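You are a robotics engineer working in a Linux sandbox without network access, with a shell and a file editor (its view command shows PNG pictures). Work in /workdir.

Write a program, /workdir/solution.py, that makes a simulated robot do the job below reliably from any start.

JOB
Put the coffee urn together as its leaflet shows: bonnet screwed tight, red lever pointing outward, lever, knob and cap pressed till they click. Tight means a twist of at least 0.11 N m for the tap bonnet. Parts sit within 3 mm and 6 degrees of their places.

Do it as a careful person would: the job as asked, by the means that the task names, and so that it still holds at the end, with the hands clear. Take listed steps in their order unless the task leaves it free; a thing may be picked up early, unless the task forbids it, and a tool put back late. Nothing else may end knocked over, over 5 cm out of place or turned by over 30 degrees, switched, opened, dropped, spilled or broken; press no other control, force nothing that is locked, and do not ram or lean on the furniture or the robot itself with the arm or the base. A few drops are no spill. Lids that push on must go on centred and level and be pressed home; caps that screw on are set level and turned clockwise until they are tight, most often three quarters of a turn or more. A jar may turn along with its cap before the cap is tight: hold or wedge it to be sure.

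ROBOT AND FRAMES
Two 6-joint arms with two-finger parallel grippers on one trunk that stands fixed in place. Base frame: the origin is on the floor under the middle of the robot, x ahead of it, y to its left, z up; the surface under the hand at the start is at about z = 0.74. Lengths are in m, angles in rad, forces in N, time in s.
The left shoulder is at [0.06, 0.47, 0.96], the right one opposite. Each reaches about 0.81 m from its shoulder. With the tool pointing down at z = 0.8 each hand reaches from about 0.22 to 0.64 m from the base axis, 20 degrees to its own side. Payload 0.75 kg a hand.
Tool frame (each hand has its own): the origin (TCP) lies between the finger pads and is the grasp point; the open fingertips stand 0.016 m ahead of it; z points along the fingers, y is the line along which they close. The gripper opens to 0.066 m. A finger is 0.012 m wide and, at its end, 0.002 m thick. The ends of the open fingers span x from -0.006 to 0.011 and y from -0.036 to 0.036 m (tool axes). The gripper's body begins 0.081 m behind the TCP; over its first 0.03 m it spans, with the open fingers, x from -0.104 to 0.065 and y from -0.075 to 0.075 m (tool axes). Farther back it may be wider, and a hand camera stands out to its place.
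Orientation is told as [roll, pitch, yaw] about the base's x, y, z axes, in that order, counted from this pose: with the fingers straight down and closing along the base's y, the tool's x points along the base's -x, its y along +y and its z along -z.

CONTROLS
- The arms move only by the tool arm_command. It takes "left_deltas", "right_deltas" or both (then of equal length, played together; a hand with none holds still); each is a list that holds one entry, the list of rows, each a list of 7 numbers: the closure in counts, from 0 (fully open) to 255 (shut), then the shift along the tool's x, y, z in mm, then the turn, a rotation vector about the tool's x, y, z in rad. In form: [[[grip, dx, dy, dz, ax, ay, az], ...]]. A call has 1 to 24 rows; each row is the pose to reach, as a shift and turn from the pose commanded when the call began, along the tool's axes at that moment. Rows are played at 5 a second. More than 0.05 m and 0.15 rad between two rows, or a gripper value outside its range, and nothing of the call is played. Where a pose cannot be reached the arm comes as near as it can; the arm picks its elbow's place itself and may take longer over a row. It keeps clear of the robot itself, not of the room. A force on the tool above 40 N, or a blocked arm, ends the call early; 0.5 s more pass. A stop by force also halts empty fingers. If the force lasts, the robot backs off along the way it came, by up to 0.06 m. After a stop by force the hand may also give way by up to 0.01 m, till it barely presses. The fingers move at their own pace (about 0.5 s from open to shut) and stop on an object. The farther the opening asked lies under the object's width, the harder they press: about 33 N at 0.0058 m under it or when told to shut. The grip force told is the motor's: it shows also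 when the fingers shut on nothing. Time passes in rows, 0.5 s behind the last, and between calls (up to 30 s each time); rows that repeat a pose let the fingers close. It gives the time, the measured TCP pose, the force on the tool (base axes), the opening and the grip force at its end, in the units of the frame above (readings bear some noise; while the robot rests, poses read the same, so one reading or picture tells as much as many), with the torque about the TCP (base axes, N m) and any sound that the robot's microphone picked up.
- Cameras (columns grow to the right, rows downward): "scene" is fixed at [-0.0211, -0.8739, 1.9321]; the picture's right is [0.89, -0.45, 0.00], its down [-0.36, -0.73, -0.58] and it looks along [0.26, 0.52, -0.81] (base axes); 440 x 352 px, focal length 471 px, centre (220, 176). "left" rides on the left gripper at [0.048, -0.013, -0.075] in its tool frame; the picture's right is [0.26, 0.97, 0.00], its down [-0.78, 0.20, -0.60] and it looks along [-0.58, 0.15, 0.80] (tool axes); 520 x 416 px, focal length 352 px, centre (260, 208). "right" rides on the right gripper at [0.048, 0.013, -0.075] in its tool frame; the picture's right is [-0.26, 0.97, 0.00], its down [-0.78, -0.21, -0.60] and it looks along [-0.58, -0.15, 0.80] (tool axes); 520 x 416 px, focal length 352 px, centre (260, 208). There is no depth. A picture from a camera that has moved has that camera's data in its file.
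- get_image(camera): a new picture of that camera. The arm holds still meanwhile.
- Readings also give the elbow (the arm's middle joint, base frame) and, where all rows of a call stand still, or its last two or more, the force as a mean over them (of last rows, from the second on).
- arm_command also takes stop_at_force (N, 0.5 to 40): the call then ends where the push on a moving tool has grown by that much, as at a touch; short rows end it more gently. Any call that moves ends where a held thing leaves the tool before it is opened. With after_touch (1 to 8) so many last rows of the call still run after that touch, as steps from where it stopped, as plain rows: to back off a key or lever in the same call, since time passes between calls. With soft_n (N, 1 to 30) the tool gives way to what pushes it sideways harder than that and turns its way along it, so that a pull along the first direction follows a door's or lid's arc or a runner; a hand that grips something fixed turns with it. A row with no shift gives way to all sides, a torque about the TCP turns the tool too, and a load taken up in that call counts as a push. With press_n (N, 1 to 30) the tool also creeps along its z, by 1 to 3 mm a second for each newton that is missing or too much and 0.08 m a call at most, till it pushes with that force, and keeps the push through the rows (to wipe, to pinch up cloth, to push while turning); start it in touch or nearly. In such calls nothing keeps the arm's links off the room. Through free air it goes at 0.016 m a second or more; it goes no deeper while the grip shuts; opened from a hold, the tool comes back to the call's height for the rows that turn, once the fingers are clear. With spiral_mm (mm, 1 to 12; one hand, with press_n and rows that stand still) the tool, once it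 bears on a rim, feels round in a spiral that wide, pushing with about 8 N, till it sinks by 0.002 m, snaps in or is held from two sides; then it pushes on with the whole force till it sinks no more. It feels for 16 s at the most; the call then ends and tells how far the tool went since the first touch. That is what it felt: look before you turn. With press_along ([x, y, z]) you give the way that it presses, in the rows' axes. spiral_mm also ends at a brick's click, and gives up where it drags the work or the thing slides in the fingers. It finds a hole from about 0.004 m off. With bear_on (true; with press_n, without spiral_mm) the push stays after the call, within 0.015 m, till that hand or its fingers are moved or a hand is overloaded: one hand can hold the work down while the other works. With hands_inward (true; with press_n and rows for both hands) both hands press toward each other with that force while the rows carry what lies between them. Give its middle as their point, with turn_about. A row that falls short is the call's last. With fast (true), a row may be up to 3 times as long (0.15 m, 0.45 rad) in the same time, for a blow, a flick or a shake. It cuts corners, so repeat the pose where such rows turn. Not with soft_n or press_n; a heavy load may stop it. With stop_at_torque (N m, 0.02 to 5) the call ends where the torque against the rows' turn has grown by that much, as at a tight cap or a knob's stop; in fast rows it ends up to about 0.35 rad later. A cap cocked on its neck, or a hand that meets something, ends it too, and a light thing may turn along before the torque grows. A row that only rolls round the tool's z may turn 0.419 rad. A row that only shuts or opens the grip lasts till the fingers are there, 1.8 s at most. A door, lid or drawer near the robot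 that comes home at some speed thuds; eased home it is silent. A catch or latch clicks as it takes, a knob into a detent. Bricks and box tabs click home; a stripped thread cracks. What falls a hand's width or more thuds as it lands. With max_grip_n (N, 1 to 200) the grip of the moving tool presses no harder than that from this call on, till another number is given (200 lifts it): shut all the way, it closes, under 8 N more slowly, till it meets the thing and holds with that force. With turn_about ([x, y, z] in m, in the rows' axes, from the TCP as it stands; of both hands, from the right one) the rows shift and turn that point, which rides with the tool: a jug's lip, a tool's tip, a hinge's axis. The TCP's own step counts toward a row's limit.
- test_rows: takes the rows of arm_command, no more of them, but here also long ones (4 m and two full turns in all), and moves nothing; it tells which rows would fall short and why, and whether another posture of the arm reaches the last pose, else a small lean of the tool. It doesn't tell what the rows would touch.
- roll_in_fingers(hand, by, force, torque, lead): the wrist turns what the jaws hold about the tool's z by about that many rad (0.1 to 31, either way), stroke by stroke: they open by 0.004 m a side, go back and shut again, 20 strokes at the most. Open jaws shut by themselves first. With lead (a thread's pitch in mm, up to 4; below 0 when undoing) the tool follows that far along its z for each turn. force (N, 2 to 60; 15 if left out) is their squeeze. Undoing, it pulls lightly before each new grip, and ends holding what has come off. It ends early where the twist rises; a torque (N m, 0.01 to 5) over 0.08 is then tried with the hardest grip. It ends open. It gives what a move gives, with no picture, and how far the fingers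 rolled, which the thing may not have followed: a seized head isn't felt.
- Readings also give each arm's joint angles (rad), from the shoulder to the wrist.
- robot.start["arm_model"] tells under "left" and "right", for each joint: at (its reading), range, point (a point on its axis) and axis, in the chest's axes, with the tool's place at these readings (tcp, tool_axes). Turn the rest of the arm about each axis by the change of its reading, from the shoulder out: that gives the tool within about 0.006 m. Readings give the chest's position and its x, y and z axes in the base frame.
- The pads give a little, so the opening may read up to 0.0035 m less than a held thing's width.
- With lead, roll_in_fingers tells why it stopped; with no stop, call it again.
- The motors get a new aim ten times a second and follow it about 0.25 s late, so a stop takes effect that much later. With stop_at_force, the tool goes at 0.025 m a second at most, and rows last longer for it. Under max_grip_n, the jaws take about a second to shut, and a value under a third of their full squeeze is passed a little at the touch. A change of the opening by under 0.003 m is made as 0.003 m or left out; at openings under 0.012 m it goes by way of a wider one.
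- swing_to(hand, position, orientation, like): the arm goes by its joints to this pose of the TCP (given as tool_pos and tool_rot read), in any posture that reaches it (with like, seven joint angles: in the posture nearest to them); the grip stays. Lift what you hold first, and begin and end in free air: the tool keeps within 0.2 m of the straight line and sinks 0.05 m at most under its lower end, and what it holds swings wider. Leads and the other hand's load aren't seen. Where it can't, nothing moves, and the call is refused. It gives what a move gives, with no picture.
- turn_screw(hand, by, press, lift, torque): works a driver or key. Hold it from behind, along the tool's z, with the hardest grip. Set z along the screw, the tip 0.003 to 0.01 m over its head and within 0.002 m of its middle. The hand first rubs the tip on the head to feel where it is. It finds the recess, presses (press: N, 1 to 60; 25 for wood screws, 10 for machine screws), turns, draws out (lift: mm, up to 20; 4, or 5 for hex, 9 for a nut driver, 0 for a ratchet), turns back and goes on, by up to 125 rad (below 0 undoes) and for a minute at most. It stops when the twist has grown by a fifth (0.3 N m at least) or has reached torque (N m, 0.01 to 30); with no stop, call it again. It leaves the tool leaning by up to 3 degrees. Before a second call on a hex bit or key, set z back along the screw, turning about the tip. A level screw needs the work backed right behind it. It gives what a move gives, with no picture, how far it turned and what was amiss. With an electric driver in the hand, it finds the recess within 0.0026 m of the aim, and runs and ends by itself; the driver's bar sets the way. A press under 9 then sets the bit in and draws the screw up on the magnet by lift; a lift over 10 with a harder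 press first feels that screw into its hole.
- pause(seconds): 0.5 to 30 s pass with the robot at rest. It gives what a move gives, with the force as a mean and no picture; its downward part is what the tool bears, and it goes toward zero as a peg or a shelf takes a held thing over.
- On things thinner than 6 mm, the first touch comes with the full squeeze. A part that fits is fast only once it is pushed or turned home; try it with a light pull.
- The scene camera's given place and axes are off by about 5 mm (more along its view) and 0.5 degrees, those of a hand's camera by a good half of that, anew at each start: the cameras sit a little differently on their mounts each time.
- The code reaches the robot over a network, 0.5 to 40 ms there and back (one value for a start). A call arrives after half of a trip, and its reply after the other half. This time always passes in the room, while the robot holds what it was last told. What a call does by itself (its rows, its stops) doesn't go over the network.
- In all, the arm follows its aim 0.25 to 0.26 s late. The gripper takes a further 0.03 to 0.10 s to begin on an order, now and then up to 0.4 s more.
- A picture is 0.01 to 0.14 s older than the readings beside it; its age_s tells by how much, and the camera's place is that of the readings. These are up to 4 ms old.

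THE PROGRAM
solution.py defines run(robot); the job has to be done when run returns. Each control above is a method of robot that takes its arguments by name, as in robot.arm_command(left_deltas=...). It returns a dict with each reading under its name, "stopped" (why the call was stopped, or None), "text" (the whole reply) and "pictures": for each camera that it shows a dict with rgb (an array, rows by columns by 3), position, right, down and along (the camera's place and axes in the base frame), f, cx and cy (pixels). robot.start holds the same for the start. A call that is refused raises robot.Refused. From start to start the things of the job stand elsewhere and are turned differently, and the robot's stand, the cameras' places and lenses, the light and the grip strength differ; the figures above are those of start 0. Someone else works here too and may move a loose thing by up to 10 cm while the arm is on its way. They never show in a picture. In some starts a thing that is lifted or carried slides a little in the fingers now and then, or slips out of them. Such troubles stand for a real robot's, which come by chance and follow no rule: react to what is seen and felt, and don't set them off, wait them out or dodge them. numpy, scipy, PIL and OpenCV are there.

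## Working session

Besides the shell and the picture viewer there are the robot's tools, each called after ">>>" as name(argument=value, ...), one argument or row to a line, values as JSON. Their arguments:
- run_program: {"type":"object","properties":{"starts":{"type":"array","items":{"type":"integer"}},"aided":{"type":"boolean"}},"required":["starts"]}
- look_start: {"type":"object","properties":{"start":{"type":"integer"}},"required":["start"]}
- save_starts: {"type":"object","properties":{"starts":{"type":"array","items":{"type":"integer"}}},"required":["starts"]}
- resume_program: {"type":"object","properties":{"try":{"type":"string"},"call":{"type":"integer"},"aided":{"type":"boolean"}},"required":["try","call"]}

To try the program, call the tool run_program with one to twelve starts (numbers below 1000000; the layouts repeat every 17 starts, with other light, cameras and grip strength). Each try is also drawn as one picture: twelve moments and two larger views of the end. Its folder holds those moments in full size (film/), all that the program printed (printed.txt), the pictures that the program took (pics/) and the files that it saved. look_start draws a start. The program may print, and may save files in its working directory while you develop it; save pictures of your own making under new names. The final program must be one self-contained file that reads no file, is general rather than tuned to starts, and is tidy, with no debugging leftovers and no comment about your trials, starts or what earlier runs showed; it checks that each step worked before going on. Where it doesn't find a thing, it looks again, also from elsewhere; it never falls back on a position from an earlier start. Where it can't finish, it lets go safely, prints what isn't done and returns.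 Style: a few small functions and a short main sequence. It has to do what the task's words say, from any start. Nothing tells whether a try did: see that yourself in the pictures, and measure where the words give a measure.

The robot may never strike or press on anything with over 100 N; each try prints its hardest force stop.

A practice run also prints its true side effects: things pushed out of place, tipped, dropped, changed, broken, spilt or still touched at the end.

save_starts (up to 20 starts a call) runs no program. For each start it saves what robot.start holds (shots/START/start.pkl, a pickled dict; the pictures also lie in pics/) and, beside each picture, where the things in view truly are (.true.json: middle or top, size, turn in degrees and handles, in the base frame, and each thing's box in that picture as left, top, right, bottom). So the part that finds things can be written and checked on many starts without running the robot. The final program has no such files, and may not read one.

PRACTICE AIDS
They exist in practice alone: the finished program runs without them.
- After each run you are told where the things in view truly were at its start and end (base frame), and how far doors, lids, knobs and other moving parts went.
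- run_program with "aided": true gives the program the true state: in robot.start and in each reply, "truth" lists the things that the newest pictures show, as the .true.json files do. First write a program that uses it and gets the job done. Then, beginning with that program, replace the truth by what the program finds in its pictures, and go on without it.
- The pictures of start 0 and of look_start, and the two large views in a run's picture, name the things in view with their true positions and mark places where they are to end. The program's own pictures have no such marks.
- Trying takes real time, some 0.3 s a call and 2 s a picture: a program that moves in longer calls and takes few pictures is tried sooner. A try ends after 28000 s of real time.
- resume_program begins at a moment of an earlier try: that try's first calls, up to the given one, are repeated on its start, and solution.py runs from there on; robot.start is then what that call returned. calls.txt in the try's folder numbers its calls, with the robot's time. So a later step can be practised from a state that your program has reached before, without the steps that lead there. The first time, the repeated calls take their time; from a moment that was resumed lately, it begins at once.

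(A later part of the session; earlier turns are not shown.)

```bash
cd /workdir; grep -v "  fit" runs/033_start148/trace.txt | cut -c1-200 | tail -60
```

```text
STOCK t55/98 23:27:51 missing [] []
== seal t55/98 23:27:51
 route right c2.8 tilt 30 None
  expect urn v22 0.50
  expect seal v23 0.64
  expect seal v24 0.60
 grip w15.2 g5.3
  hold err [-5.2  3.2  4.3] lean 2/1 w14.9
  hold err [-5.5  2.1  3.0] lean 1/1 w14.9
 lowered r left [ 0.8  0.6 17.3] F [5.4 4.4 2.3]
  push r 2 left [ 0.7  0.3 17.1] F [1.2 1.7 7.8] w9.6
  push r 5 left [ 0.6 -0.1 16.2] F [ 3.0  2.6 11.9] w9.6
  push r 6 left [ 0.5 -0.4 16.0] F [ 1.5  0.9 12.2] w9.6
  hold err [-4.2  4.2  2.4] lean 10/11 w9.6
PUSH off(2.5, 2.5) False h55.8 true 57 lean 10/11 v28
trouble the seal has shifted in the fingers
  hold err [-4.3  1.8  2.7] lean 1/1 w9.6
 lowered r left [1.1 1.4 6.8] F [ 1.1  1.3 -0.3]
STOCK t246/293 23:31:07 missing [] []
== seal t246/293 23:31:07
  expect seal v51 0.69
 EXAM seal v51 q0.69 lean 1/0 at [313.0  63.0 755.0] err [5.0 3.0 2.0] tv51
 route right c1.5 tilt 40 None
  expect urn v54 0.58
  expect seal v55 0.56
  expect seal v56 0.58
 grip w16.2 g4.1
  hold err [-4.1  2.4  4.4] lean 1/0 w15.8
  hold err [-4.1  2.8  3.7] lean 0/1 w15.8
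 lowered r left [ 0.6 -0.1 16.8] F [-1.1 -1.6  0.0]
  push r 2 left [ 0.6 -0.0 16.6] F [-0.1  0.3  6.7] w9.6
  push r 5 left [-0.7 -1.2 13.7] F [2.2 1.9 6.6] w9.6
  push r 3 left [-1.1 -1.6 12.4] F [-0.6 -2.2  9.5] w9.6
  push r 5 left [-1.4 -1.9 12.2] F [-2.7 -1.5 11.4] w9.6
  push r 6 left [-0.9 -1.7 11.3] F [-4.6 -3.1 10.5] w9.6
  push r 6 left [-0.8 -1.5 11.3] F [-0.1 -0.1 10.6] w9.6
  hold err [-4.5  1.9  2.9] lean 2/0 w9.6
PUSH off(0, 0) True h51.6 true 52 lean 2/0 v60
 engaged h51.6 lat [-0.9 -1.0]
  expect urn v62 0.63
 lowered l left [ 1.1 -0.6 10.1] F [0.0 0.0 2.0]
  push l 5 left [ 0.9 -0.4 10.3] F [ 4.8 -2.7 11.3] w15.5
  push l 10 left [ 0.8 -0.3 10.4] F [ 7.4 -4.1 16.0] w15.5
  push r 2 left [-0.0  0.2  9.7] F [ 0.0 -1.1 10.3] w9.6
  push r 3 left [-0.1  0.3  9.7] F [-4.2 -3.3  8.5] w9.6
  push r 6 left [-0.2  0.4  9.6] F [8.5 7.3 9.6] w9.6
  push r 9 left [-0.9 -0.6  8.3] F [ 6.1  6.2 11.2] w9.6
  push r 10 left [-2.2 -1.8  6.0] F [ 0.0  0.9 12.5] w9.6
  push r 10 left [-2.6 -2.4  3.3] F [ 0.8  0.3 13.2] w9.6
  push r 9 left [-2.8 -2.7  3.1] F [-2.5 -3.6 17.7] w9.6
  push r 11 left [-3.0 -2.9  3.0] F [-1.5 -2.1 19.6] w9.6
  push r 14 left [-3.3 -3.2  2.9] F [-2.0 -1.7 18.9] w9.6
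  push r 17 left [-4.0 -3.5  2.6] F [-3.2 -1.3 22.5] w9.6
  push r 20 left [-4.4 -3.6  2.5] F [ 2.4  0.9 25.3] w9.6
  push r 22 left [-4.8 -3.8  2.1] F [ 5.2  6.1 26.4] w9.6
  push r 25 left [-6.2 -5.0 -1.3] F [ 2.5  3.5 27.1] w9.2
  expect urn v64 0.55
 INSPECT seal True 0.21 d[-0.3 -0.3  0.5] lean 0.5 yaw 0 fast False TRUE v64 d[-0.3 -0.5  1.8] tilt 1 yaw 156 urn [575.0 119.0] -89.0 0
done
END t469/453 23:34:14
```

```bash
cd /workdir/dev; cat mock.py | head -120
```

```text
from off import *
load('abcdefghij')
def found(s):
    cell=Cell.__new__(Cell);cell.pieces={p:Pose() for p in("pot","handles","tap","gauge")}
    cell.bodies={n:Body(n,Pose(*v),cell.pieces if n=='urn' else None) for n,v in pickle.load(open(f'/tmp/found{s}.pkl','rb')).items()}
    return cell,0,0
class V: pass
class M(Arm):
    def __init__(s,name):
        s.name=name;s.side=1 if name=='left' else -1;s.zero=np.zeros(6);s.shift=np.zeros(3);s.held=s.in_hand=None;s.mount=nominal_mount(s.side);s.trim=np.zeros(6);s.clicked=s.steadying=False;s.grip=0;s.width=.066
        s.q=s.aim=s.joints(station(s,*PARKED));s.reply={'stopped':None,name+'_wrist_torque':[0,0,0]};s.n=0
    def order(s,q,travel=0,wrench=np.zeros(6)): return q if not wrench.any() else s.joints(s.pose_at(q)+-0.0002*UP)
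    def go(s,q):
        if joint_room(q)<-.1: OUT.append(f'JR{joint_room(q):.2f}@{sys._getframe(3).f_code.co_name}')
        if np.abs(q-s.q).max()>.5 and sys._getframe(1).f_code.co_name=='play': OUT.append(f'JUMP@{sys._getframe(3).f_code.co_name}')
        s.q=s.aim=q
        if s.held: s.held.pose=s.pose@s.in_hand
    def play(s,aims,**k):
        s.n+=1
        for a in aims: s.go(a)
        if s.grip<255: s.width=.066*(1-s.grip/255)
        g=Obstacles([b for b in CELL.things if b is not s.held and b.name!=NOW[0]]).gaps(s,s.q,s.width,reaching_in=True)[0].min()
        if g<0 and sys._getframe(2).f_code.co_name not in ('steadied','lower','push','drive') and sys._getframe(1).f_code.co_name!='push': OUT.append(f'HIT{g*1e3:.0f}@{sys._getframe(2).f_code.co_name}')
    def swing(s,q): s.n+=1;s.go(q)
    def close(s,f): s.grip=255;s.width=sys._getframe(1).f_locals['fit'].width*MM if sys._getframe(1).f_code.co_name=='grip' else s.width
    def look(s): LOOKS[0]+=1;v=V();v.tool=s.pose;return v
def refit(*a,**k): return .5
def match(*a): return .5
def refit_among(*a,**k): pass
_stroke=stroke
def stroke(job,h,a,b,p): return _stroke(job,h,a,b,p)*0+.3*(len(job.twists)>5)
def follow(job,h): job.part.pose=job.place(h-2);return True
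_tamp=tamp
def tamp(job,f): _tamp(job,f);job.fastened=True
def lower(arm,goal): arm.glide(goal+.004*UP)
def drive(arm,goal,most,brace=0,creep=0): push(arm,goal,-most*UP);arm.ease()
_way=way_to
def way_to(arm,goal,o):
    w=_way(arm,goal,o);WAYS.append(len(w));return w
_plan=plan
def plan(*a):
    r=_plan(*a);OUT.append(f"{NOW[0][:3]}:{r.arm.name[0]}{np.degrees(np.arctan2(-r.grasp.R[2,0],-r.grasp.R[2,2])):.0f}"+'*'*bool(r.spot)+(f'({r.cost:.1f})' if r.cost>3 else ''));return r
_ft=fingertips_on
def fingertips_on(cell,arms,p):
    arm,h=_ft(cell,arms,p);OUT.append(f"[{arm.name[0]}{180-np.degrees(h.lean):.0f} e{arm.joints(h)[2]:.1f}]" if h else '[none]');return arm,h
for s in map(int,sys.argv[1:]):
    CELL,_,_=found(s);CELL.job=CELL.put_aside=None;CELL.doubts=[];CELL.arms=[M('right'),M('left')];OUT=[];NOW=[0];LOOKS=[0];WAYS=[];t0=time.time()
    for n in FITS:
        NOW[0]=n
        try: fit_part(CELL,n,False)
        except Trouble as e:
            OUT.append(f'!!{e}');CELL.job=None;CELL.bodies.pop(n);CELL.pieces[n]=FITS[n].at(FITS[n].seat)
            for a in CELL.arms: a.held=None;a.q=a.joints(station(a,*PARKED))
    clear_hands(CELL)
    print(s%17,' '.join(o for i,o in enumerate(OUT) if o!=OUT[i-1]),LOOKS,[a.n for a in CELL.arms],f'{time.time()-t0:.0f}s',flush=True)
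```

```bash
cd /workdir; cat src/a_kin.py src/b_view.py src/c_model.py
```

```text
"""Assembles the coffee urn with two arms, guided by the hand cameras."""
import contextlib
import itertools
from dataclasses import dataclass, replace

import cv2
import numpy as np
from scipy.optimize import least_squares
from scipy.spatial.transform import Rotation

MM = 0.001
TABLE = 0.74
TRAY_HALF = np.array([0.1625, 0.1325])
UP = np.array([0.0, 0.0, 1.0])
FINGERS_DOWN = np.diag([-1.0, 1.0, -1.0])
JOINT_LOW = np.array([-3.0, -1.75, 0.36, -2.9, 0.27, -2.95])  # the wrist keeps away from its straight position
JOINT_HIGH = np.array([3.0, 1.18, 3.0, 2.9, 2.13, 2.95])
JOINT_STIFFNESS = np.array([50, 265, 227, 12, 37, 10])


class Trouble(Exception):
    """A step did not work out."""


# ---------------------------------------------------------------- geometry

def rot(vector):
    return cv2.Rodrigues(np.asarray(vector, float))[0]


def rotvec(R):
    return Rotation.from_matrix(R).as_rotvec()


def rot_y(a):
    return rot([0, a, 0])


def rot_z(a):
    return rot([0, 0, a])


def wrap(a):
    return (a + np.pi) % (2 * np.pi) - np.pi


def norm(v):
    return np.linalg.norm(v, axis=-1)


def unit(v):
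    return v / (norm(v)[..., None] + 1e-12)


def bearing(v):
    return np.arctan2(v[1], v[0])


class Pose:
    """A rigid frame. `a @ b` chains frames and `a + v` shifts one."""

    def __init__(self, p=(0, 0, 0), R=np.eye(3)):
        self.p, self.R = np.array(p, float), R

    def __matmul__(self, other):
        return Pose(self.out(other.p), self.R @ other.R)

    def __add__(self, shift):
        return Pose(self.p + shift, self.R)

    def inv(self):
        return Pose(-self.p @ self.R, self.R.T)

    def out(self, points):
        return points @ self.R.T + self.p

    def into(self, points):
        return (points - self.p) @ self.R

    def nudged(self, twist):
        return Pose(self.p + twist[:3], rot(twist[3:]) @ self.R)

    def twist_to(self, other):
        return np.r_[other.p - self.p, rotvec(other.R @ self.R.T)]

    def turned(self, angle, centre):
        return Pose(centre, rot_z(angle)) @ (self + -centre)

    @property
    def axis(self):
        return self.R[:, 2]

    @property
    def yaw(self):
        return bearing(self.R[:, 0])

    @property
    def lean(self):
        return np.arccos(np.clip(self.R[2, 2], -1, 1))


def hand_pose(p, heading, tilt):
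    """Fingers down at p, their tips leaning by tilt toward the heading."""
    return Pose(p, rot_z(heading) @ rot_y(-tilt) @ FINGERS_DOWN)


# -------------------------------------------------------------- kinematics

def shoulder(side):
    return np.array([0.06, 0.47 * side, 0.96])


def links(side, q):
    """The tool's pose, and each joint's axis and place. side: 1 left, -1 right."""
    waist = rot_z(-side * q[0])
    upper = waist @ rot_y(q[1])
    fore = upper @ rot_y(q[2])
    rolled = fore @ rot_z(-side * q[3])
    tool = rolled @ rot_y(q[4]) @ rot_z(-side * q[5])
    top = shoulder(side)
    elbow = top + upper @ [0.05955, 0, 0.3]
    wrist = elbow + 0.3 * fore[:, 2]
    axes = [-side * UP, waist[:, 1], waist[:, 1], -side * fore[:, 2], rolled[:, 1], -side * tool[:, 2]]
    places = [top, top, elbow, wrist, wrist, wrist]
    return Pose(wrist + 0.1997 * tool[:, 2], tool), np.array(axes), np.array(places)


def forward(side, q):
    return links(side, q)[0]


def jacobian(side, q):
    tool, axes, places = links(side, q)
    return np.c_[np.cross(axes, tool.p - places), axes].T


def inverse(side, pose, wrist_back=False):
    """Joint angles for a pose, with the elbow up. Out of reach, the arm is stretched."""
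    wrist = pose.p - 0.1997 * pose.axis - shoulder(side)
    upper, fore, crook = np.hypot(0.05955, 0.3), 0.3, np.arctan2(0.05955, 0.3)
    bend = np.arccos(np.clip((wrist @ wrist - upper**2 - fore**2) / (2 * upper * fore), -1, 1))
    lift = np.arctan2(norm(wrist[:2]), wrist[2]) - np.arctan2(fore * np.sin(bend), upper + fore * np.cos(bend))
    M = (rot_z(bearing(wrist)) @ rot_y(lift + bend)).T @ pose.R
    roll, pitch, spin = -side * bearing(M[:, 2]), np.arccos(np.clip(M[2, 2], -1, 1)), -side * np.arctan2(M[2, 1], -M[2, 0])
    if wrist_back:
        roll, pitch, spin = wrap(roll + np.pi), -pitch, wrap(spin + np.pi)
    return np.array([-side * bearing(wrist), lift - crook, bend + crook, roll, pitch, spin])


def joint_room(q):
    """How far (rad) the joints stay from the ends of their range."""
    return min((q - JOINT_LOW).min(), (JOINT_HIGH - q).min())


def sag_and_friction(side, q):
    """How far each joint rests off its aim under gravity, and the half width of its friction band."""
    tool, axes, places = links(side, q)
    masses = [(0.8, places[1:3].mean(0), 2), (0.9, places[2:4].mean(0), 3), (0.9, tool.out(np.array([-0.012, 0, -0.115])), 6)]
    load = sum((np.cross(centre - places, -9.81 * mass * UP) * axes).sum(1) * (np.arange(6) < joints) for mass, centre, joints in masses)
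    sag = load * [0, 2.4, 1.9, 5, 5, 5]
    friction = [1.3, 3.5, 6.5, 4.3, 3.5, 3.5] + np.abs(load) * [0, 1.4, 0, 0, 0, 0]
    return sag / 1000, friction / 1000


# ---------------------------------------------------------------- pictures

def nominal_mount(side):
    along, right = np.array([-0.5767, 0.1528 * side, 0.8025]), np.array([0.2561 * side, 0.9666, 0])
    return Pose([0.0481, -0.0129 * side, -0.075], Rotation.from_matrix(np.c_[right, np.cross(along, right), along]).as_matrix())


def finger_outline(sign, width):
    """A finger's silhouette in the tool frame: root, three corners of the tip, root."""
    corners = np.array([(24.6, 24.3, -55), (7.5, 1.8, 16), (7.5, 0, 16), (-2.1, 0, 16), (-22.1, 4.2, -55)])
    return (corners * MM + [0, width / 2, 0]) * [1, sign, 1]


def sample(image, pixels):
    """Interpolated values of an image, with its channels along the last axis."""
    flat = pixels.reshape(-1, 2).astype(np.float32)
    padded = np.pad(flat, ((0, 1024 - len(flat) % 1024), (0, 0))).reshape(-1, 1024, 2)
    values = cv2.remap(image, padded, None, cv2.INTER_LINEAR)
    return values.reshape(padded.size // 2, -1)[:len(flat)].reshape(pixels.shape[:-1] + (values.size * 2 // padded.size,))


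class View:
    """A hand camera's picture with the readings that go with it."""

    def __init__(self, arm, picture):
        self.arm, self.q, self.width = arm, arm.q, arm.width
        self.rgb, self.f = picture["rgb"], picture["f"]
        self.centre = np.array([picture["cx"], picture["cy"]]) - 0.5
        smooth = cv2.GaussianBlur(np.sqrt(self.rgb.astype(np.float32) + 4), (0, 0), 0.8) * 8
        self.slopes = cv2.Sobel(smooth, -1, 1, 0, ksize=1), cv2.Sobel(smooth, -1, 0, 1, ksize=1)
        self.place()
        self.mask_fingers()

    def place(self):
        self.tool = self.arm.pose_at(self.q)
        self.camera = self.tool @ self.arm.mount

    def mask_fingers(self):
        hidden = np.zeros(self.rgb.shape[:2], np.uint8)
        for sign in (-1, 1):
            rear = np.array([(21, 7, -35), (21, 60, -35), (-28, 5, -76), (-28, 90, -76)]) * MM
            solid = np.r_[finger_outline(sign, self.width), (rear + [0, self.width / 2, 0]) * [1, sign, 1]]
            pixels = self.pixels(self.tool.out(solid)).round().astype(np.int32)
            for corners in (pixels[:5], pixels[4:]):
                cv2.fillConvexPoly(hidden, cv2.convexHull(corners), 1)
        self.clear = 1 - cv2.dilate(hidden, np.ones((7, 7)))
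        self.clear[:3] = self.clear[-3:] = self.clear[:, :3] = self.clear[:, -3:] = 0

    def tints(self):
        """Brightness, blueness and redness of each pixel, all relative to the table's."""
        logs = np.log(cv2.GaussianBlur(self.rgb.astype(np.float32) + 6, (0, 0), 0.7) / self.arm.table_colour)
        return (logs @ [[0, 0, 1], [1, -1, -1], [0, 1, 0]]).astype(np.float32)

    def pixels(self, points):
        local = self.camera.into(points)
        return self.centre + self.f * local[..., :2] / np.maximum(local[..., 2:], 1e-3)

    def on_level(self, pixels, z):
        """Where the rays through these pixels meet the height z."""
        rays = np.c_[(pixels - self.centre) / self.f, np.ones(len(pixels))] @ self.camera.R.T
        return self.camera.p + rays * (z - self.camera.p[2]) / np.minimum(rays[:, 2:], -1e-3)

    def shows(self, pixels):
        return sample(self.clear, pixels)[..., 0] > 0

    def normals(self, points, tangents):
        pixels = self.pixels(points)
        along = unit(self.pixels(points + 1e-4 * tangents) - pixels)
        return pixels, along[..., ::-1] * [-1, 1]

    def edge_strength(self, pixels, normals):
        """How much more the picture changes across an edge than along it."""
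        gx, gy = (sample(slope, pixels) for slope in self.slopes)
        nx, ny = normals[..., :1].astype(np.float32), normals[..., 1:].astype(np.float32)
        return np.maximum(norm(gx * nx + gy * ny) - norm(gx * ny - gy * nx), 0) / np.sqrt(3)

    def nearest_edges(self, pixels, normals, reach):
        """Distance along each normal to the likeliest edge, and a weight for it."""
        steps = np.arange(-reach - 0.5, reach + 0.51, 0.5)
        strength = self.edge_strength(pixels[:, None] + normals[:, None] * steps[:, None], normals[:, None])
        before, here, after = strength[:, :-2], strength[:, 1:-1], strength[:, 2:]
        score = ((here >= before) & (here > after)) * here / (here + 4) * np.exp(-1.4 * (steps[1:-1] / reach) ** 2)
        best = np.arange(len(pixels)), score.argmax(1)
        a, b, c = before[best], here[best], after[best]
        distance = steps[1:-1][best[1]] + 0.25 * np.clip((a - c) / np.minimum(a - 2 * b + c, -1e-6), -1, 1)
        return distance, (score[best] > 0) * (b / (b + 4)) ** 2 / (1 + (distance / (0.3 * reach)) ** 2)


# ------------------------------------------------------------- calibration

def calibrate_mount(arm, views):
    """Places the camera on the hand so that the open fingers appear where they do."""
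    brightest = cv2.GaussianBlur(np.max([view.rgb for view in views], 0)[..., 1], (0, 0), 0.7)
    dark = (brightest < 0.65 * np.median(brightest[:80])).astype(np.uint8)
    outside, inside = (cv2.distanceTransform(part, cv2.DIST_L2, 5) for part in (1 - dark, dark))
    distance = cv2.GaussianBlur(outside - inside + (dark - 0.5).astype(np.float32), (0, 0), 1)
    points = []
    for sign in (-1, 1):
        root, outer, inner, far, far_root = finger_outline(sign, arm.width)
        points += [np.linspace(outer, 0.55 * outer + 0.45 * root, 14), np.linspace(inner, far, 8)[1:-1],
                   np.linspace(far, 0.5 * (far + far_root), 14)]
    points, view = np.vstack(points), views[0]

    def misfit(shift):
        arm.mount = nominal_mount(arm.side) + shift * MM
        view.place()
        return np.r_[sample(distance, view.pixels(view.tool.out(points)))[:, 0], shift / 3]

    starts = [np.array(shift, float) for shift in itertools.product((-4, 4), repeat=3)]
    fits = [least_squares(misfit, start, loss="cauchy", diff_step=0.03) for start in starts]
    misfit(min(fits, key=lambda result: result.cost).x)


def calibrate_colour(arm, views):
    """Learns how the bare table looks to this camera."""
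    grid = np.mgrid[10:510:8, 10:400:8].reshape(2, -1).T.astype(float)
    colours = []
    for view in views:
        x, y, _ = view.on_level(grid, TABLE).T
        colours.append(sample(view.rgb, grid[view.shows(grid) & (x > 0.2) & (x < 0.7) & (np.abs(y) < 0.5)]))
    colours = np.vstack(colours) + 6.0
    arm.table_colour = np.median(colours[colours[:, 2] < 0.98 * colours[:, 1]], 0)


def tray_border(view):
    """Pixels where the blue tray meets the green table."""
    _, blue, red = view.tints().transpose(2, 0, 1)
    tray = cv2.morphologyEx((blue > 0.2).astype(np.uint8), cv2.MORPH_OPEN, np.ones((3, 3)))
    table = cv2.erode((np.hypot(blue, red) < 0.07).astype(np.uint8), np.ones((5, 5)))
    near = cv2.dilate(table, np.ones((11, 11))) & cv2.dilate(cv2.erode(tray, np.ones((9, 9))), np.ones((15, 15)))
    rims = cv2.findContours(tray, cv2.RETR_EXTERNAL, cv2.CHAIN_APPROX_NONE)[0]
    pixels = np.vstack([np.zeros((0, 2), int)] + [rim[::3, 0] for rim in rims if len(rim) > 150])
    pixels = pixels[near[pixels[:, 1], pixels[:, 0]] > 0].astype(float)
    ground = view.on_level(pixels, TABLE)
    return pixels[view.shows(pixels) & (ground[:, 1] * view.arm.side > 0) & (norm(ground - view.camera.p) < 0.6)]


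def outside_tray(tray, points):
    """Signed distance of points from a tray's outline, seen from above."""
    beyond = np.abs(tray.into(points)[..., :2]) - TRAY_HALF + 0.012
    return norm(np.maximum(beyond, 0)) + np.minimum(beyond.max(-1), 0) - 0.012


def calibrate_arm(arm, views):
    """Finds the joints' zero errors that make all views agree on the tray. Returns the tray's pose."""
    borders = [tray_border(view) for view in views]
    if sum(len(border) > 30 for border in borders) < 3:
        raise Trouble("a tray is not in view")
    mount = arm.mount
    spread = np.r_[0.02, 0.007, 0.007, [0.04] * 3, [0.0007] * 3, [0.005] * 3, 0.008, 0.003]

    def misfit(x):
        arm.zero, twist, shift = np.split(x[3:] * spread, [6, 12])
        arm.mount, arm.shift = mount.nudged(twist), np.r_[shift, 0]
        tray, errors = Pose([x[0], x[1], TABLE], rot_z(x[2])), []
        for view, border in zip(views, borders):
            view.place()
            errors.append(np.min([outside_tray(tray, view.on_level(border, TABLE + z)) for z in (0.002, 0.012)], 0))
        return np.concatenate(errors) + 0.0004, tray

    def cost(x, scale):
        errors = misfit(x)[0] / scale
        tool_error = np.mean([view.tool.p - forward(arm.side, view.q).p for view in views], 0)[:2] - [-0.0015, 0]
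        return np.r_[0.25 * np.sign(errors) * np.sqrt(np.log1p(errors**2)), x[3:], tool_error / 0.003]

    ground = np.vstack([view.on_level(border, TABLE) for view, border in zip(views, borders)])
    x = np.r_[np.percentile(ground[:, :2], (3, 97), axis=0).mean(0), np.zeros(15)]
    for scale in (0.02, 0.008, 0.003, 0.001):
        x = least_squares(cost, x, args=[scale], x_scale=np.r_[0.01, 0.01, 0.03, np.ones(14)], max_nfev=15).x
    errors, tray = misfit(x)
    if np.mean(np.abs(errors) < 0.002) < 0.6:
        raise Trouble("the views disagree about a tray")
    return tray


# ------------------------------------------------------------------ shapes

class Lathe:
    """A solid of revolution, given by (radius, height) corners in mm, standing at (x, y)."""

    def __init__(self, corners, at=(0, 0)):
        self.corners = np.array(corners, float).reshape(-1, 2) * MM
        self.origin = Pose(np.r_[at, 0] * MM)
        self.radius, self.top = self.corners.max(0)

    def outline(self, eye, step):
        """Points and tangents of the creases and of the silhouette seen from the eye."""
        pieces, facing = [], bearing(eye)
        for r, z in self.corners[self.corners[:, 0] > 0]:
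            a = facing + np.linspace(0, 2 * np.pi, int(np.clip(2 * np.pi * r / step, 10, 120)), endpoint=False)
            pieces.append(np.c_[r * np.cos(a), r * np.sin(a), z + 0 * a, -np.sin(a), np.cos(a), 0 * a])
        for (r0, z0), (r1, z1) in zip(self.corners, self.corners[1:]):
            if z1 - z0 > 0.002:
                cosine = (r0 + (r1 - r0) * (eye[2] - z0) / (z1 - z0)) / (norm(eye[:2]) + 1e-9)
                for a in facing + np.arccos(cosine) * np.array([-1, 1]) if abs(cosine) < 1 else ():
                    ends = [[(r + 3e-5) * np.cos(a), (r + 3e-5) * np.sin(a), z] for r, z in ((r0, z0), (r1, z1))]
                    pieces.append(segment(*np.array(ends), step))
        return np.vstack(pieces)

    def hides(self, points, eye):
        rays = unit(eye - points)
        (r0, z0), (dr, dz) = self.corners[:-1].T, np.diff(self.corners, axis=0).T
        (x, y, z), (dx, dy, dh) = points.T[:, :, None], rays.T[:, :, None] + 1e-9
        flat = dz == 0
        t = (z0 - z) / dh
        r = np.hypot(x + t * dx, y + t * dy)
        hit = flat & (t > 4e-4) & ((r - r0) * (r - r0 - dr) <= 0)
        dz = np.where(flat, 1, dz)
        g, h = r0 + dr / dz * (z - z0), dr / dz * dh
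        a, b, c = dx**2 + dy**2 - h**2 + 1e-12, x * dx + y * dy - g * h, x**2 + y**2 - g**2
        discriminant = b * b - a * c
        for sign in (-1, 1):
            t = (sign * np.sqrt(np.abs(discriminant)) - b) / a
            hit |= ~flat & (discriminant > 1e-12) & (t > 4e-4) & (np.abs((z + t * dh - z0) / dz - 0.5) <= 0.5)
        return hit.any(1)

    def distance(self, points, slim):
        """Its hollows count as free only for the points marked as slim."""
        r, z = norm(points[:, :2])[:, None], points[:, 2:]
        low, high = np.minimum(self.corners[:-1], self.corners[1:]), np.maximum(self.corners[:-1], self.corners[1:])
        inner = np.where(slim[:, None] & (low[:, 0] > 0), low[:, 0], -1)
        gaps = np.maximum(np.maximum(r - high[:, 0], inner - r), np.maximum(z - high[:, 1], -z))
        return gaps.min(1)


class Box:
    """A block between two corners in mm, turned by an angle about the vertical."""

    def __init__(self, low, high, angle=0):
        low, high = np.array(low) * MM, np.array(high) * MM
        self.half, self.origin = (high - low) / 2, Pose(R=rot_z(angle)) @ Pose((low + high) / 2)
        self.radius, self.top = norm(self.half[:2]), high[2]

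    def outline(self, eye, step):
        corners = np.array(list(itertools.product((-1, 1), repeat=3)))
        return np.vstack([segment(a * self.half, b * self.half, step)
                          for a, b in itertools.combinations(corners, 2) if (a != b).sum() == 1])

    def hides(self, points, eye):
        rays = unit(eye - points) + 1e-9
        enter, leave = ((sign * np.sign(rays) * (self.half - 1e-4) - points) / rays for sign in (-1, 1))
        return leave.min(1) > np.maximum(enter.max(1), 0)

    def distance(self, points, slim):
        return (np.abs(points) - self.half).max(1)


def segment(a, b, step):
    count = int(np.clip(norm(b - a) / step, 1, 40))
    return np.c_[a + (b - a) * (np.arange(count)[:, None] + 0.5) / count, np.tile(unit(b - a), (count, 1))]


def peg(x, y, radius, top):
    return Lathe([0, 0, radius, 0, radius, top, 0, top], (x, y))


TAP, GAUGE, POT = (133, 0), (0, 124), (0, 0)
SHAPES = {
    "pot": [Lathe([0, 5, 85.7, 5, 85.7, 26, 80, 27, 80, 174.5, 77.2, 174.5, 77.2, 38, 0, 38])],
    "handles": [Box((78, -21.5, 147), (101.5, 21.5, 155.5), angle) for angle in np.radians([-40, 140])],
    "tap": [Lathe([0, 19.5, 5, 19.5, 5, 35.5, 13.6, 35.5, 13.8, 71, 10.4, 71, 8.9, 69.5, 8.9, 46, 0, 46], TAP)],
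    "gauge": [Lathe([0, 34.5, 13.8, 34.5, 13.8, 58.3, 11.8, 58.3, 10.4, 57, 10.4, 46, 0, 46], GAUGE)],
    "plunger": [Lathe([0, 0, 7, 0, 8.5, 1.5, 8.5, 27, 11.7, 27, 11.7, 29.3, 3.4, 29.3, 3.4, 65, 0, 65])],
    "spring": [Lathe([4.4, 0, 6.2, 0, 6.2, 16.3, 4.4, 16.3, 4.4, 0])],
    "bonnet": [Lathe([0, 19, 14.5, 19, 14.5, 0, 18.3, 0, 18.3, 33.6, 5.9, 33.6, 4.2, 31.8, 4.2, 20, 0, 20])],
    "lever": [Lathe([0, 0, 9, 0, 9, 19.8, 0, 19.8]), Box((6.5, -6.5, 9), (41, 6.5, 17.9))],
    "seal": [Lathe([6.3, 1.3, 7.6, 0, 8.7, 0, 10, 1.3, 10, 25.2, 8.7, 26.5, 7.6, 26.5, 6.3, 25.2, 6.3, 1.3])],
    "tube": [Lathe([0, 0, 6, 0, 6, 31, 6, 46, 6, 61, 6, 76, 6, 91, 6, 122, 0, 122])],
    "cap": [Lathe([0, 12, 6.3, 12, 6.3, 0, 10, 0, 10, 13, 10, 15.5, 8.5, 17, 0, 17])],
    "pump": [Lathe([0, 0, 22, 0, 24.8, 3.6, 6, 16.6, 6, 66, 11, 66, 11, 68.5, 6, 68.5, 6, 144, 4.5, 145.7, 0, 145.7])],
    "basket": [Lathe([0, 0, 55, 0, 55, 47.4, 52.3, 47.4, 52.3, 3.6, 9.8, 3.6, 9.8, 45.5, 6.5, 45.5, 6.5, 1, 0, 1])],
    "spreader": [Lathe([0, 0, 57, 0, 57, 3, 11.7, 3, 11.7, 19, 6.6, 19, 6.6, 1, 0, 1])],
    "lid": [Lathe([0, 0, 75, 0, 75, 9, 83.4, 9, 83.4, 10.5, 20, 23.4, 20, 38.4, 14.1, 38.4, 14.1, 20.5, 0, 20.5])],
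    "knob": [Lathe([0, 0, 11.5, 0, 13.3, 1.7, 13.3, 11, 18, 11, 18, 24.8, 13, 29.7, 0, 29.7])],
    "right tray": [peg(35, -85, 9.6, 29), peg(-29.5, 80.5, 12, 18)],
}
TRAY_RIM = [Box((-163, -133, 0), (163, 133, 4))] + [Box((x - 3, -133, 0), (x + 3, 133, 12.5)) for x in (-160, 160)] \
    + [Box((-163, y - 3, 0), (163, y + 3, 12.5)) for y in (-130, 130)]
FITTINGS = {
    "pot": [Box((78, -7, 36), (125, 7, 58), angle) for angle in (0, np.pi / 2)],
    "right tray": TRAY_RIM + [peg(-30.5, 15.5, 4, 14), peg(-92, 78.5, 4, 14), Box((-127, 69, 0), (-120, 88, 15))],
    "left tray": TRAY_RIM + [Box((-126, y - 4, 0), (-55, y + 4, 12)) for y in (-80.5, 0)],
}
GLASS = ("tube", "knob")


class Body:
    """A thing of known shape, with its pose and the uncertainty of that pose. It may carry further pieces."""

    def __init__(self, name, pose, pieces=None):
        self.name, self.pose = name, pose
        self.pieces = pieces or {name: Pose()}
        self.covariance = spread(3 * MM, 2 * MM, 0.02, 0.03)
        self.squash = np.zeros((3, 3))  # how a soft thing is deformed by the fingers, in its own axes

    @property
    def fallen(self):
        return self.pose.lean > 1

    @property
    def middle(self):
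        return self.pose.out(np.array([0.016 * (self.name == "lever"), 0, SHAPES[self.name][0].top / 2]))

    def solids(self, *catalogues):
        for name, place in self.pieces.items():
            for catalogue in catalogues:
                for solid in catalogue.get(name, ()):
                    yield name, solid, self.pose @ place @ solid.origin

    def outline(self):
        return np.vstack([frame.out(solid.outline(UP + 1, 0.008)[:, :3]) for _, solid, frame in self.solids(SHAPES)])

    def only(self, names):
        return Body(self.name, self.pose, {name: place for name, place in self.pieces.items() if name in names})

    def edges(self, view, others=(), gap=2.5):
        """Visible points of the outline with their tangents, about `gap` pixels apart."""
        eye, outlines = view.camera.p, []
        screens = [entry for body in (self, *others) if norm(body.pose.p - self.pose.p) < 0.3 for entry in body.solids(SHAPES)]
        for name, solid, frame in self.solids(SHAPES):
            outline = solid.outline(frame.into(eye), gap * norm(frame.p - eye) / view.f)
            outline = np.c_[frame.out(outline[:, :3]), outline[:, 3:] @ frame.R.T]
            for other, screen, place in screens:
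                if other == name or other not in GLASS:
                    outline = outline[~screen.hides(place.into(outline[:, :3]), place.into(eye))]
            outlines.append(outline)
        points, tangents = np.hsplit(np.vstack(outlines), 2)
        strain = self.pose.R @ self.squash @ self.pose.R.T
        return points + (points - self.pose.p) @ strain, tangents + tangents @ strain


def spread(sideways, height, lean, turn):
    return np.diag(np.square([sideways, sideways, height, lean, lean, turn]))


# ----------------------------------------------------------------- fitting

CAMERA_DOUBT = spread(0.15 * MM, 0.15 * MM, 0, 0)


def outline_match(view, pixels, normals):
    """How well outlines, given along the leading axes, show in the picture: from 0 to 1."""
    shown, strength = view.shows(pixels), view.edge_strength(pixels, normals)
    return (shown * strength / (strength + 4)).sum(-1) / (shown.sum(-1) + 6)


def image_motion(view, points, normals):
    """Pixels that points move along their normals for each metre of shift."""
    local = view.camera.into(points)
    return (np.c_[normals, -(normals * local[:, :2]).sum(1) / local[:, 2]] * view.f / local[:, 2:]) @ view.camera.R.T


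def shown_edges(body, view, others):
    points, tangents = body.edges(view, others)
    pixels, normals = view.normals(points, tangents)
    shown = view.shows(pixels)
    return points[shown], pixels[shown], normals[shown]


def match(body, views, others=()):
    outlines = [(view, *shown_edges(body, view, [other for other in others if other is not body])[1:]) for view in views]
    return np.average([outline_match(*entry) for entry in outlines], weights=[len(entry[1]) + 1 for entry in outlines])


def best_shift(body, views, others):
    """The shift, within the body's uncertainty, at which its outline shows best."""
    outlines = [(view, *shown_edges(body, view, others)) for view in views]
    outlines = [entry for entry in outlines if len(entry[1]) >= 12]
    if not outlines:
        return None
    variances, axes = np.linalg.eigh(body.covariance[:3, :3])
    pixel = min(np.median(norm(points - view.camera.p)) / view.f for view, points, _, _ in outlines)
    step = max(1.5 * pixel, 0.3 * variances.prod() ** (1 / 6))
    grid = np.array(list(itertools.product(*(step * np.arange(-n, n + 1) for n in 3 * np.sqrt(variances) // step))))
    unlikely = (grid**2 / variances).sum(1)
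    shifts, score = grid[unlikely < 10] @ axes.T, -0.005 * unlikely[unlikely < 10]
    for view, points, _, normals in outlines:
        some = slice(None, None, 1 + len(points) // 140)
        score += outline_match(view, view.pixels(points[some] + shifts[:, None]), normals[some]) / len(outlines)
    return shifts[score.argmax()]


def refit(body, views, others=(), together=False):
    """Updates the body's pose from pictures, if need be together with the others that hide parts of it.
    Returns how well its outline shows, or 0 when it is out of view."""
    def move(pose):
        for other in others if together else ():
            other.pose = pose @ body.pose.inv() @ other.pose
        body.pose = pose

    others = [other for other in others if other is not body]
    prior, certainty = body.pose, np.linalg.inv(body.covariance)
    shift = best_shift(body, views, others)
    if shift is None:
        return 0.0
    move(prior + shift)
    for reach in (7, 5, 4, 3, 2, 2):
        information, pull = certainty.copy(), certainty @ body.pose.twist_to(prior)
        for view in views:
            points, pixels, normals = shown_edges(body, view, others)
            distance, weight = view.nearest_edges(pixels, normals, reach)
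            weight *= 60 / (weight.sum() + 60)
            motion = image_motion(view, points, normals)
            rows = np.c_[motion, np.cross(points - body.pose.p, motion)]
            evidence = rows.T @ (rows * weight[:, None])
            doubt = np.linalg.inv(np.eye(6) + evidence @ CAMERA_DOUBT)
            information += doubt @ evidence
            pull += doubt @ rows.T @ (weight * distance)
        move(body.pose.nudged(np.linalg.solve(information, pull)))
    body.covariance = np.linalg.inv((information + information.T) / 2)
    return match(body, views, others)


def refit_among(body, views, others, guesses, convincing=0.55):
    """Refits from guesses (pose, uncertainty, handicap) until one is convincing, and keeps the best."""
    fits = []
    for body.pose, body.covariance, handicap in guesses:
        fits.append((refit(body, views, others) - handicap, body.pose))
        score, body.pose = max(fits, key=lambda fit: fit[0])
        if len(fits) > 1 and score > convincing:
            break
```

```bash
cd /workdir/dev; grep -q "def redness" mock.py || sed -i 's/^def match(\*a): return .5/def match(*a): return .5\ndef redness(*a): return 1\n_cr=check_room\ndef check_room(job):\n    q=job.arm.joints(job.hand(job.fit.seat+job.fit.drop));r=Obstacles([job.site,job.rest]).room(job.arm,q,job.arm.width)\n    if r<.6 or joint_room(q)<.03: OUT.append(f"ROOM{r:.2f}\/{joint_room(q):.2f}")\n    _cr(job)/' mock.py; (timeout 550 python3 mock.py 17 18 19 20 21 22 23 24 25 > /tmp/m1.txt 2>&1 &  timeout 550 python3 mock.py 26 27 28 29 30 31 32 33 > /tmp/m2.txt 2>&1; wait); cat /tmp/m1.txt /tmp/m2.txt
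```

```text
0 plu:r10 spr:r20 bon:r20 lev:r10* lev:r10 [r17 e1.4] sea:r20 [l26 e1.2] tub:r10 cap:r-0 [r17 e1.4] [l26 e1.2] pum:r30 bas:r20 spr:l40 lid:l40 kno:l40 [r34 e1.1] [132] [283, 96] 28s
1 plu:r10 spr:r10 bon:r20 lev:r10 [r17 e1.2] sea:r30 [l34 e1.2] HIT-0@settle tub:r10 cap:r10 [r17 e1.1] [l34 e1.2] pum:r40 bas:r30 spr:l50 lid:l50 kno:l50 [r43 e1.1] [128] [266, 98] 18s
2 plu:r-50*(9.3) plu:r10 spr:r10 bon:r20 lev:r-0 [l9 e1.3] sea:r20 [l26 e1.6] tub:r-0 cap:r10 [r9 e1.4] [l26 e1.6] pum:r30 bas:r20 spr:l20 lid:l20 kno:l20 [r26 e1.0] [132] [276, 107] 32s
3 plu:r10 spr:r10 bon:r20 lev:r-20* lev:r-0 [r9 e1.5] sea:r30 [l34 e0.9] HIT-0@settle tub:r10 cap:r10 [r17 e1.1] [l34 e0.9] pum:r30 bas:r20 spr:r40 lid:l50 kno:l50 [r34 e1.2] [132] [301, 74] 27s
4 plu:r20 spr:r20 bon:r30 lev:r20 [l17 e1.4] sea:r30 [l26 e1.5] HIT-0@settle tub:r20 cap:r20 [r26 e1.1] [l26 e1.5] pum:r50 bas:r40 spr:l30 lid:l30 kno:l30 [l34 e1.0] [128] [243, 114] 18s
5 plu:r20 spr:r20 bon:r30 lev:r30 [l17 e1.2] sea:r30 [l26 e1.3] HIT-0@settle tub:r20 cap:r20 [r26 e1.0] [l26 e1.3] pum:r50 bas:r10*(3.5) bas:l40 spr:l40 lid:l40 kno:l-40 [l43 e1.0] [131] [236, 141] 28s
6 plu:r10 spr:r20 bon:r20 lev:r-0 [r9 e1.3] sea:r20 [l34 e1.2] tub:r-0 cap:r-20 [r9 e1.2] [l34 e1.2] pum:r30 bas:r20 spr:r40 lid:l50 kno:l50 [r34 e1.2] [128] [288, 75] 19s
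7 plu:r10 spr:r20 bon:r20 lev:r20 [r17 e1.1] sea:r40 [l26 e1.2] HIT-0@settle tub:r10 cap:r20 [r26 e1.2] [l26 e1.2] pum:r40 bas:r40 spr:l40 lid:l40 kno:l40 [r43 e1.0] [128] [267, 97] 19s
8 plu:r30 spr:r20* spr:l10 bon:r40 lev:r-0* lev:l-0 [l9 e1.3] sea:r-80*(6.2) sea:r50*(3.9) sea:r20 [l26 e1.4] tub:r10 cap:r10 [r26 e1.3] [l26 e1.4] pum:r50 bas:r40 spr:l30 lid:l30 kno:l30 [l34 e1.0] [146] [266, 163] 110s
9 plu:r20 spr:r20 bon:r30 lev:r-10*(3.4) lev:l10 [l17 e1.3] sea:r30 [l26 e1.3] HIT-0@settle tub:r10 cap:r10 [r17 e1.2] [l26 e1.3] pum:r40 bas:r40 spr:l40 lid:l40 kno:l40 [r43 e1.0] [133] [246, 133] 26s
10 plu:r10 spr:r10 bon:r20 lev:r-20* lev:l-0 [l17 e1.4] sea:r20 [l26 e1.5] tub:r10 cap:r10 [r17 e1.1] [l26 e1.5] pum:r40 bas:r30 spr:l30 lid:l30 kno:l30 [l34 e1.0] [131] [233, 142] 26s
11 plu:r30 spr:r20 bon:r40 lev:r20* lev:l10 [l9 e1.3] sea:r20 [l26 e1.5] tub:r10 cap:r10 [r17 e1.1] [l26 e1.5] pum:r50 bas:r40 spr:l30 lid:l30 kno:l30 [l34 e1.0] [131] [241, 139] 28s
12 plu:r40 spr:r40 bon:r20* bon:l20 lev:r10* lev:l-0 [l9 e1.4] sea:r30 ROOM2.67/0.01 [l26 e1.6] HIT-0@settle tub:r40 cap:r20*(3.7) cap:r40 [r43 e0.9] [l26 e1.6] pum:r20* pum:l30 bas:r10* bas:l20 spr:l20 lid:l20 kno:l30 [l34 e1.1] [145] [191, 244] 64s
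13 plu:r30 spr:r10* spr:l10 bon:r40 lev:r-0* lev:l10 [l17 e1.3] sea:r30 [l26 e1.4] HIT-0@settle tub:r30 cap:r30 [r43 e1.1] [l26 e1.4] pum:r20* pum:l40 bas:r10* bas:l30 spr:l30 lid:l30 kno:l40 [l43 e1.1] [143] [217, 205] 54s
14 plu:r10 spr:r10* spr:r10 bon:r20 lev:r-0* lev:l10 [r17 e1.2] sea:r20 [l26 e1.1] tub:r10 cap:r-0 [r17 e1.3] [l26 e1.1] pum:r40 bas:r30 spr:l40 lid:l40 kno:l50 [r34 e1.0] [139] [274, 127] 37s
15 plu:r30 spr:r30 bon:r40 lev:r40 [l17 e1.2] sea:r50*(3.7) sea:r30 [l26 e1.1] HIT-0@settle tub:r20 cap:r20 [r26 e1.1] [l26 e1.1] pum:r50 bas:r40(3.5) spr:l40 lid:l40 kno:l40 [l52 e1.0] [134] [268, 116] 54s
16 plu:r10 spr:r10 bon:r20 lev:r-0 [r17 e1.3] sea:r30 [l34 e1.2] HIT-0@settle tub:r10 cap:r10 [r17 e1.1] [l34 e1.2] pum:r40 bas:r30 spr:l50 lid:l50 kno:l50 [r34 e1.0] [128] [264, 96] 20s
```

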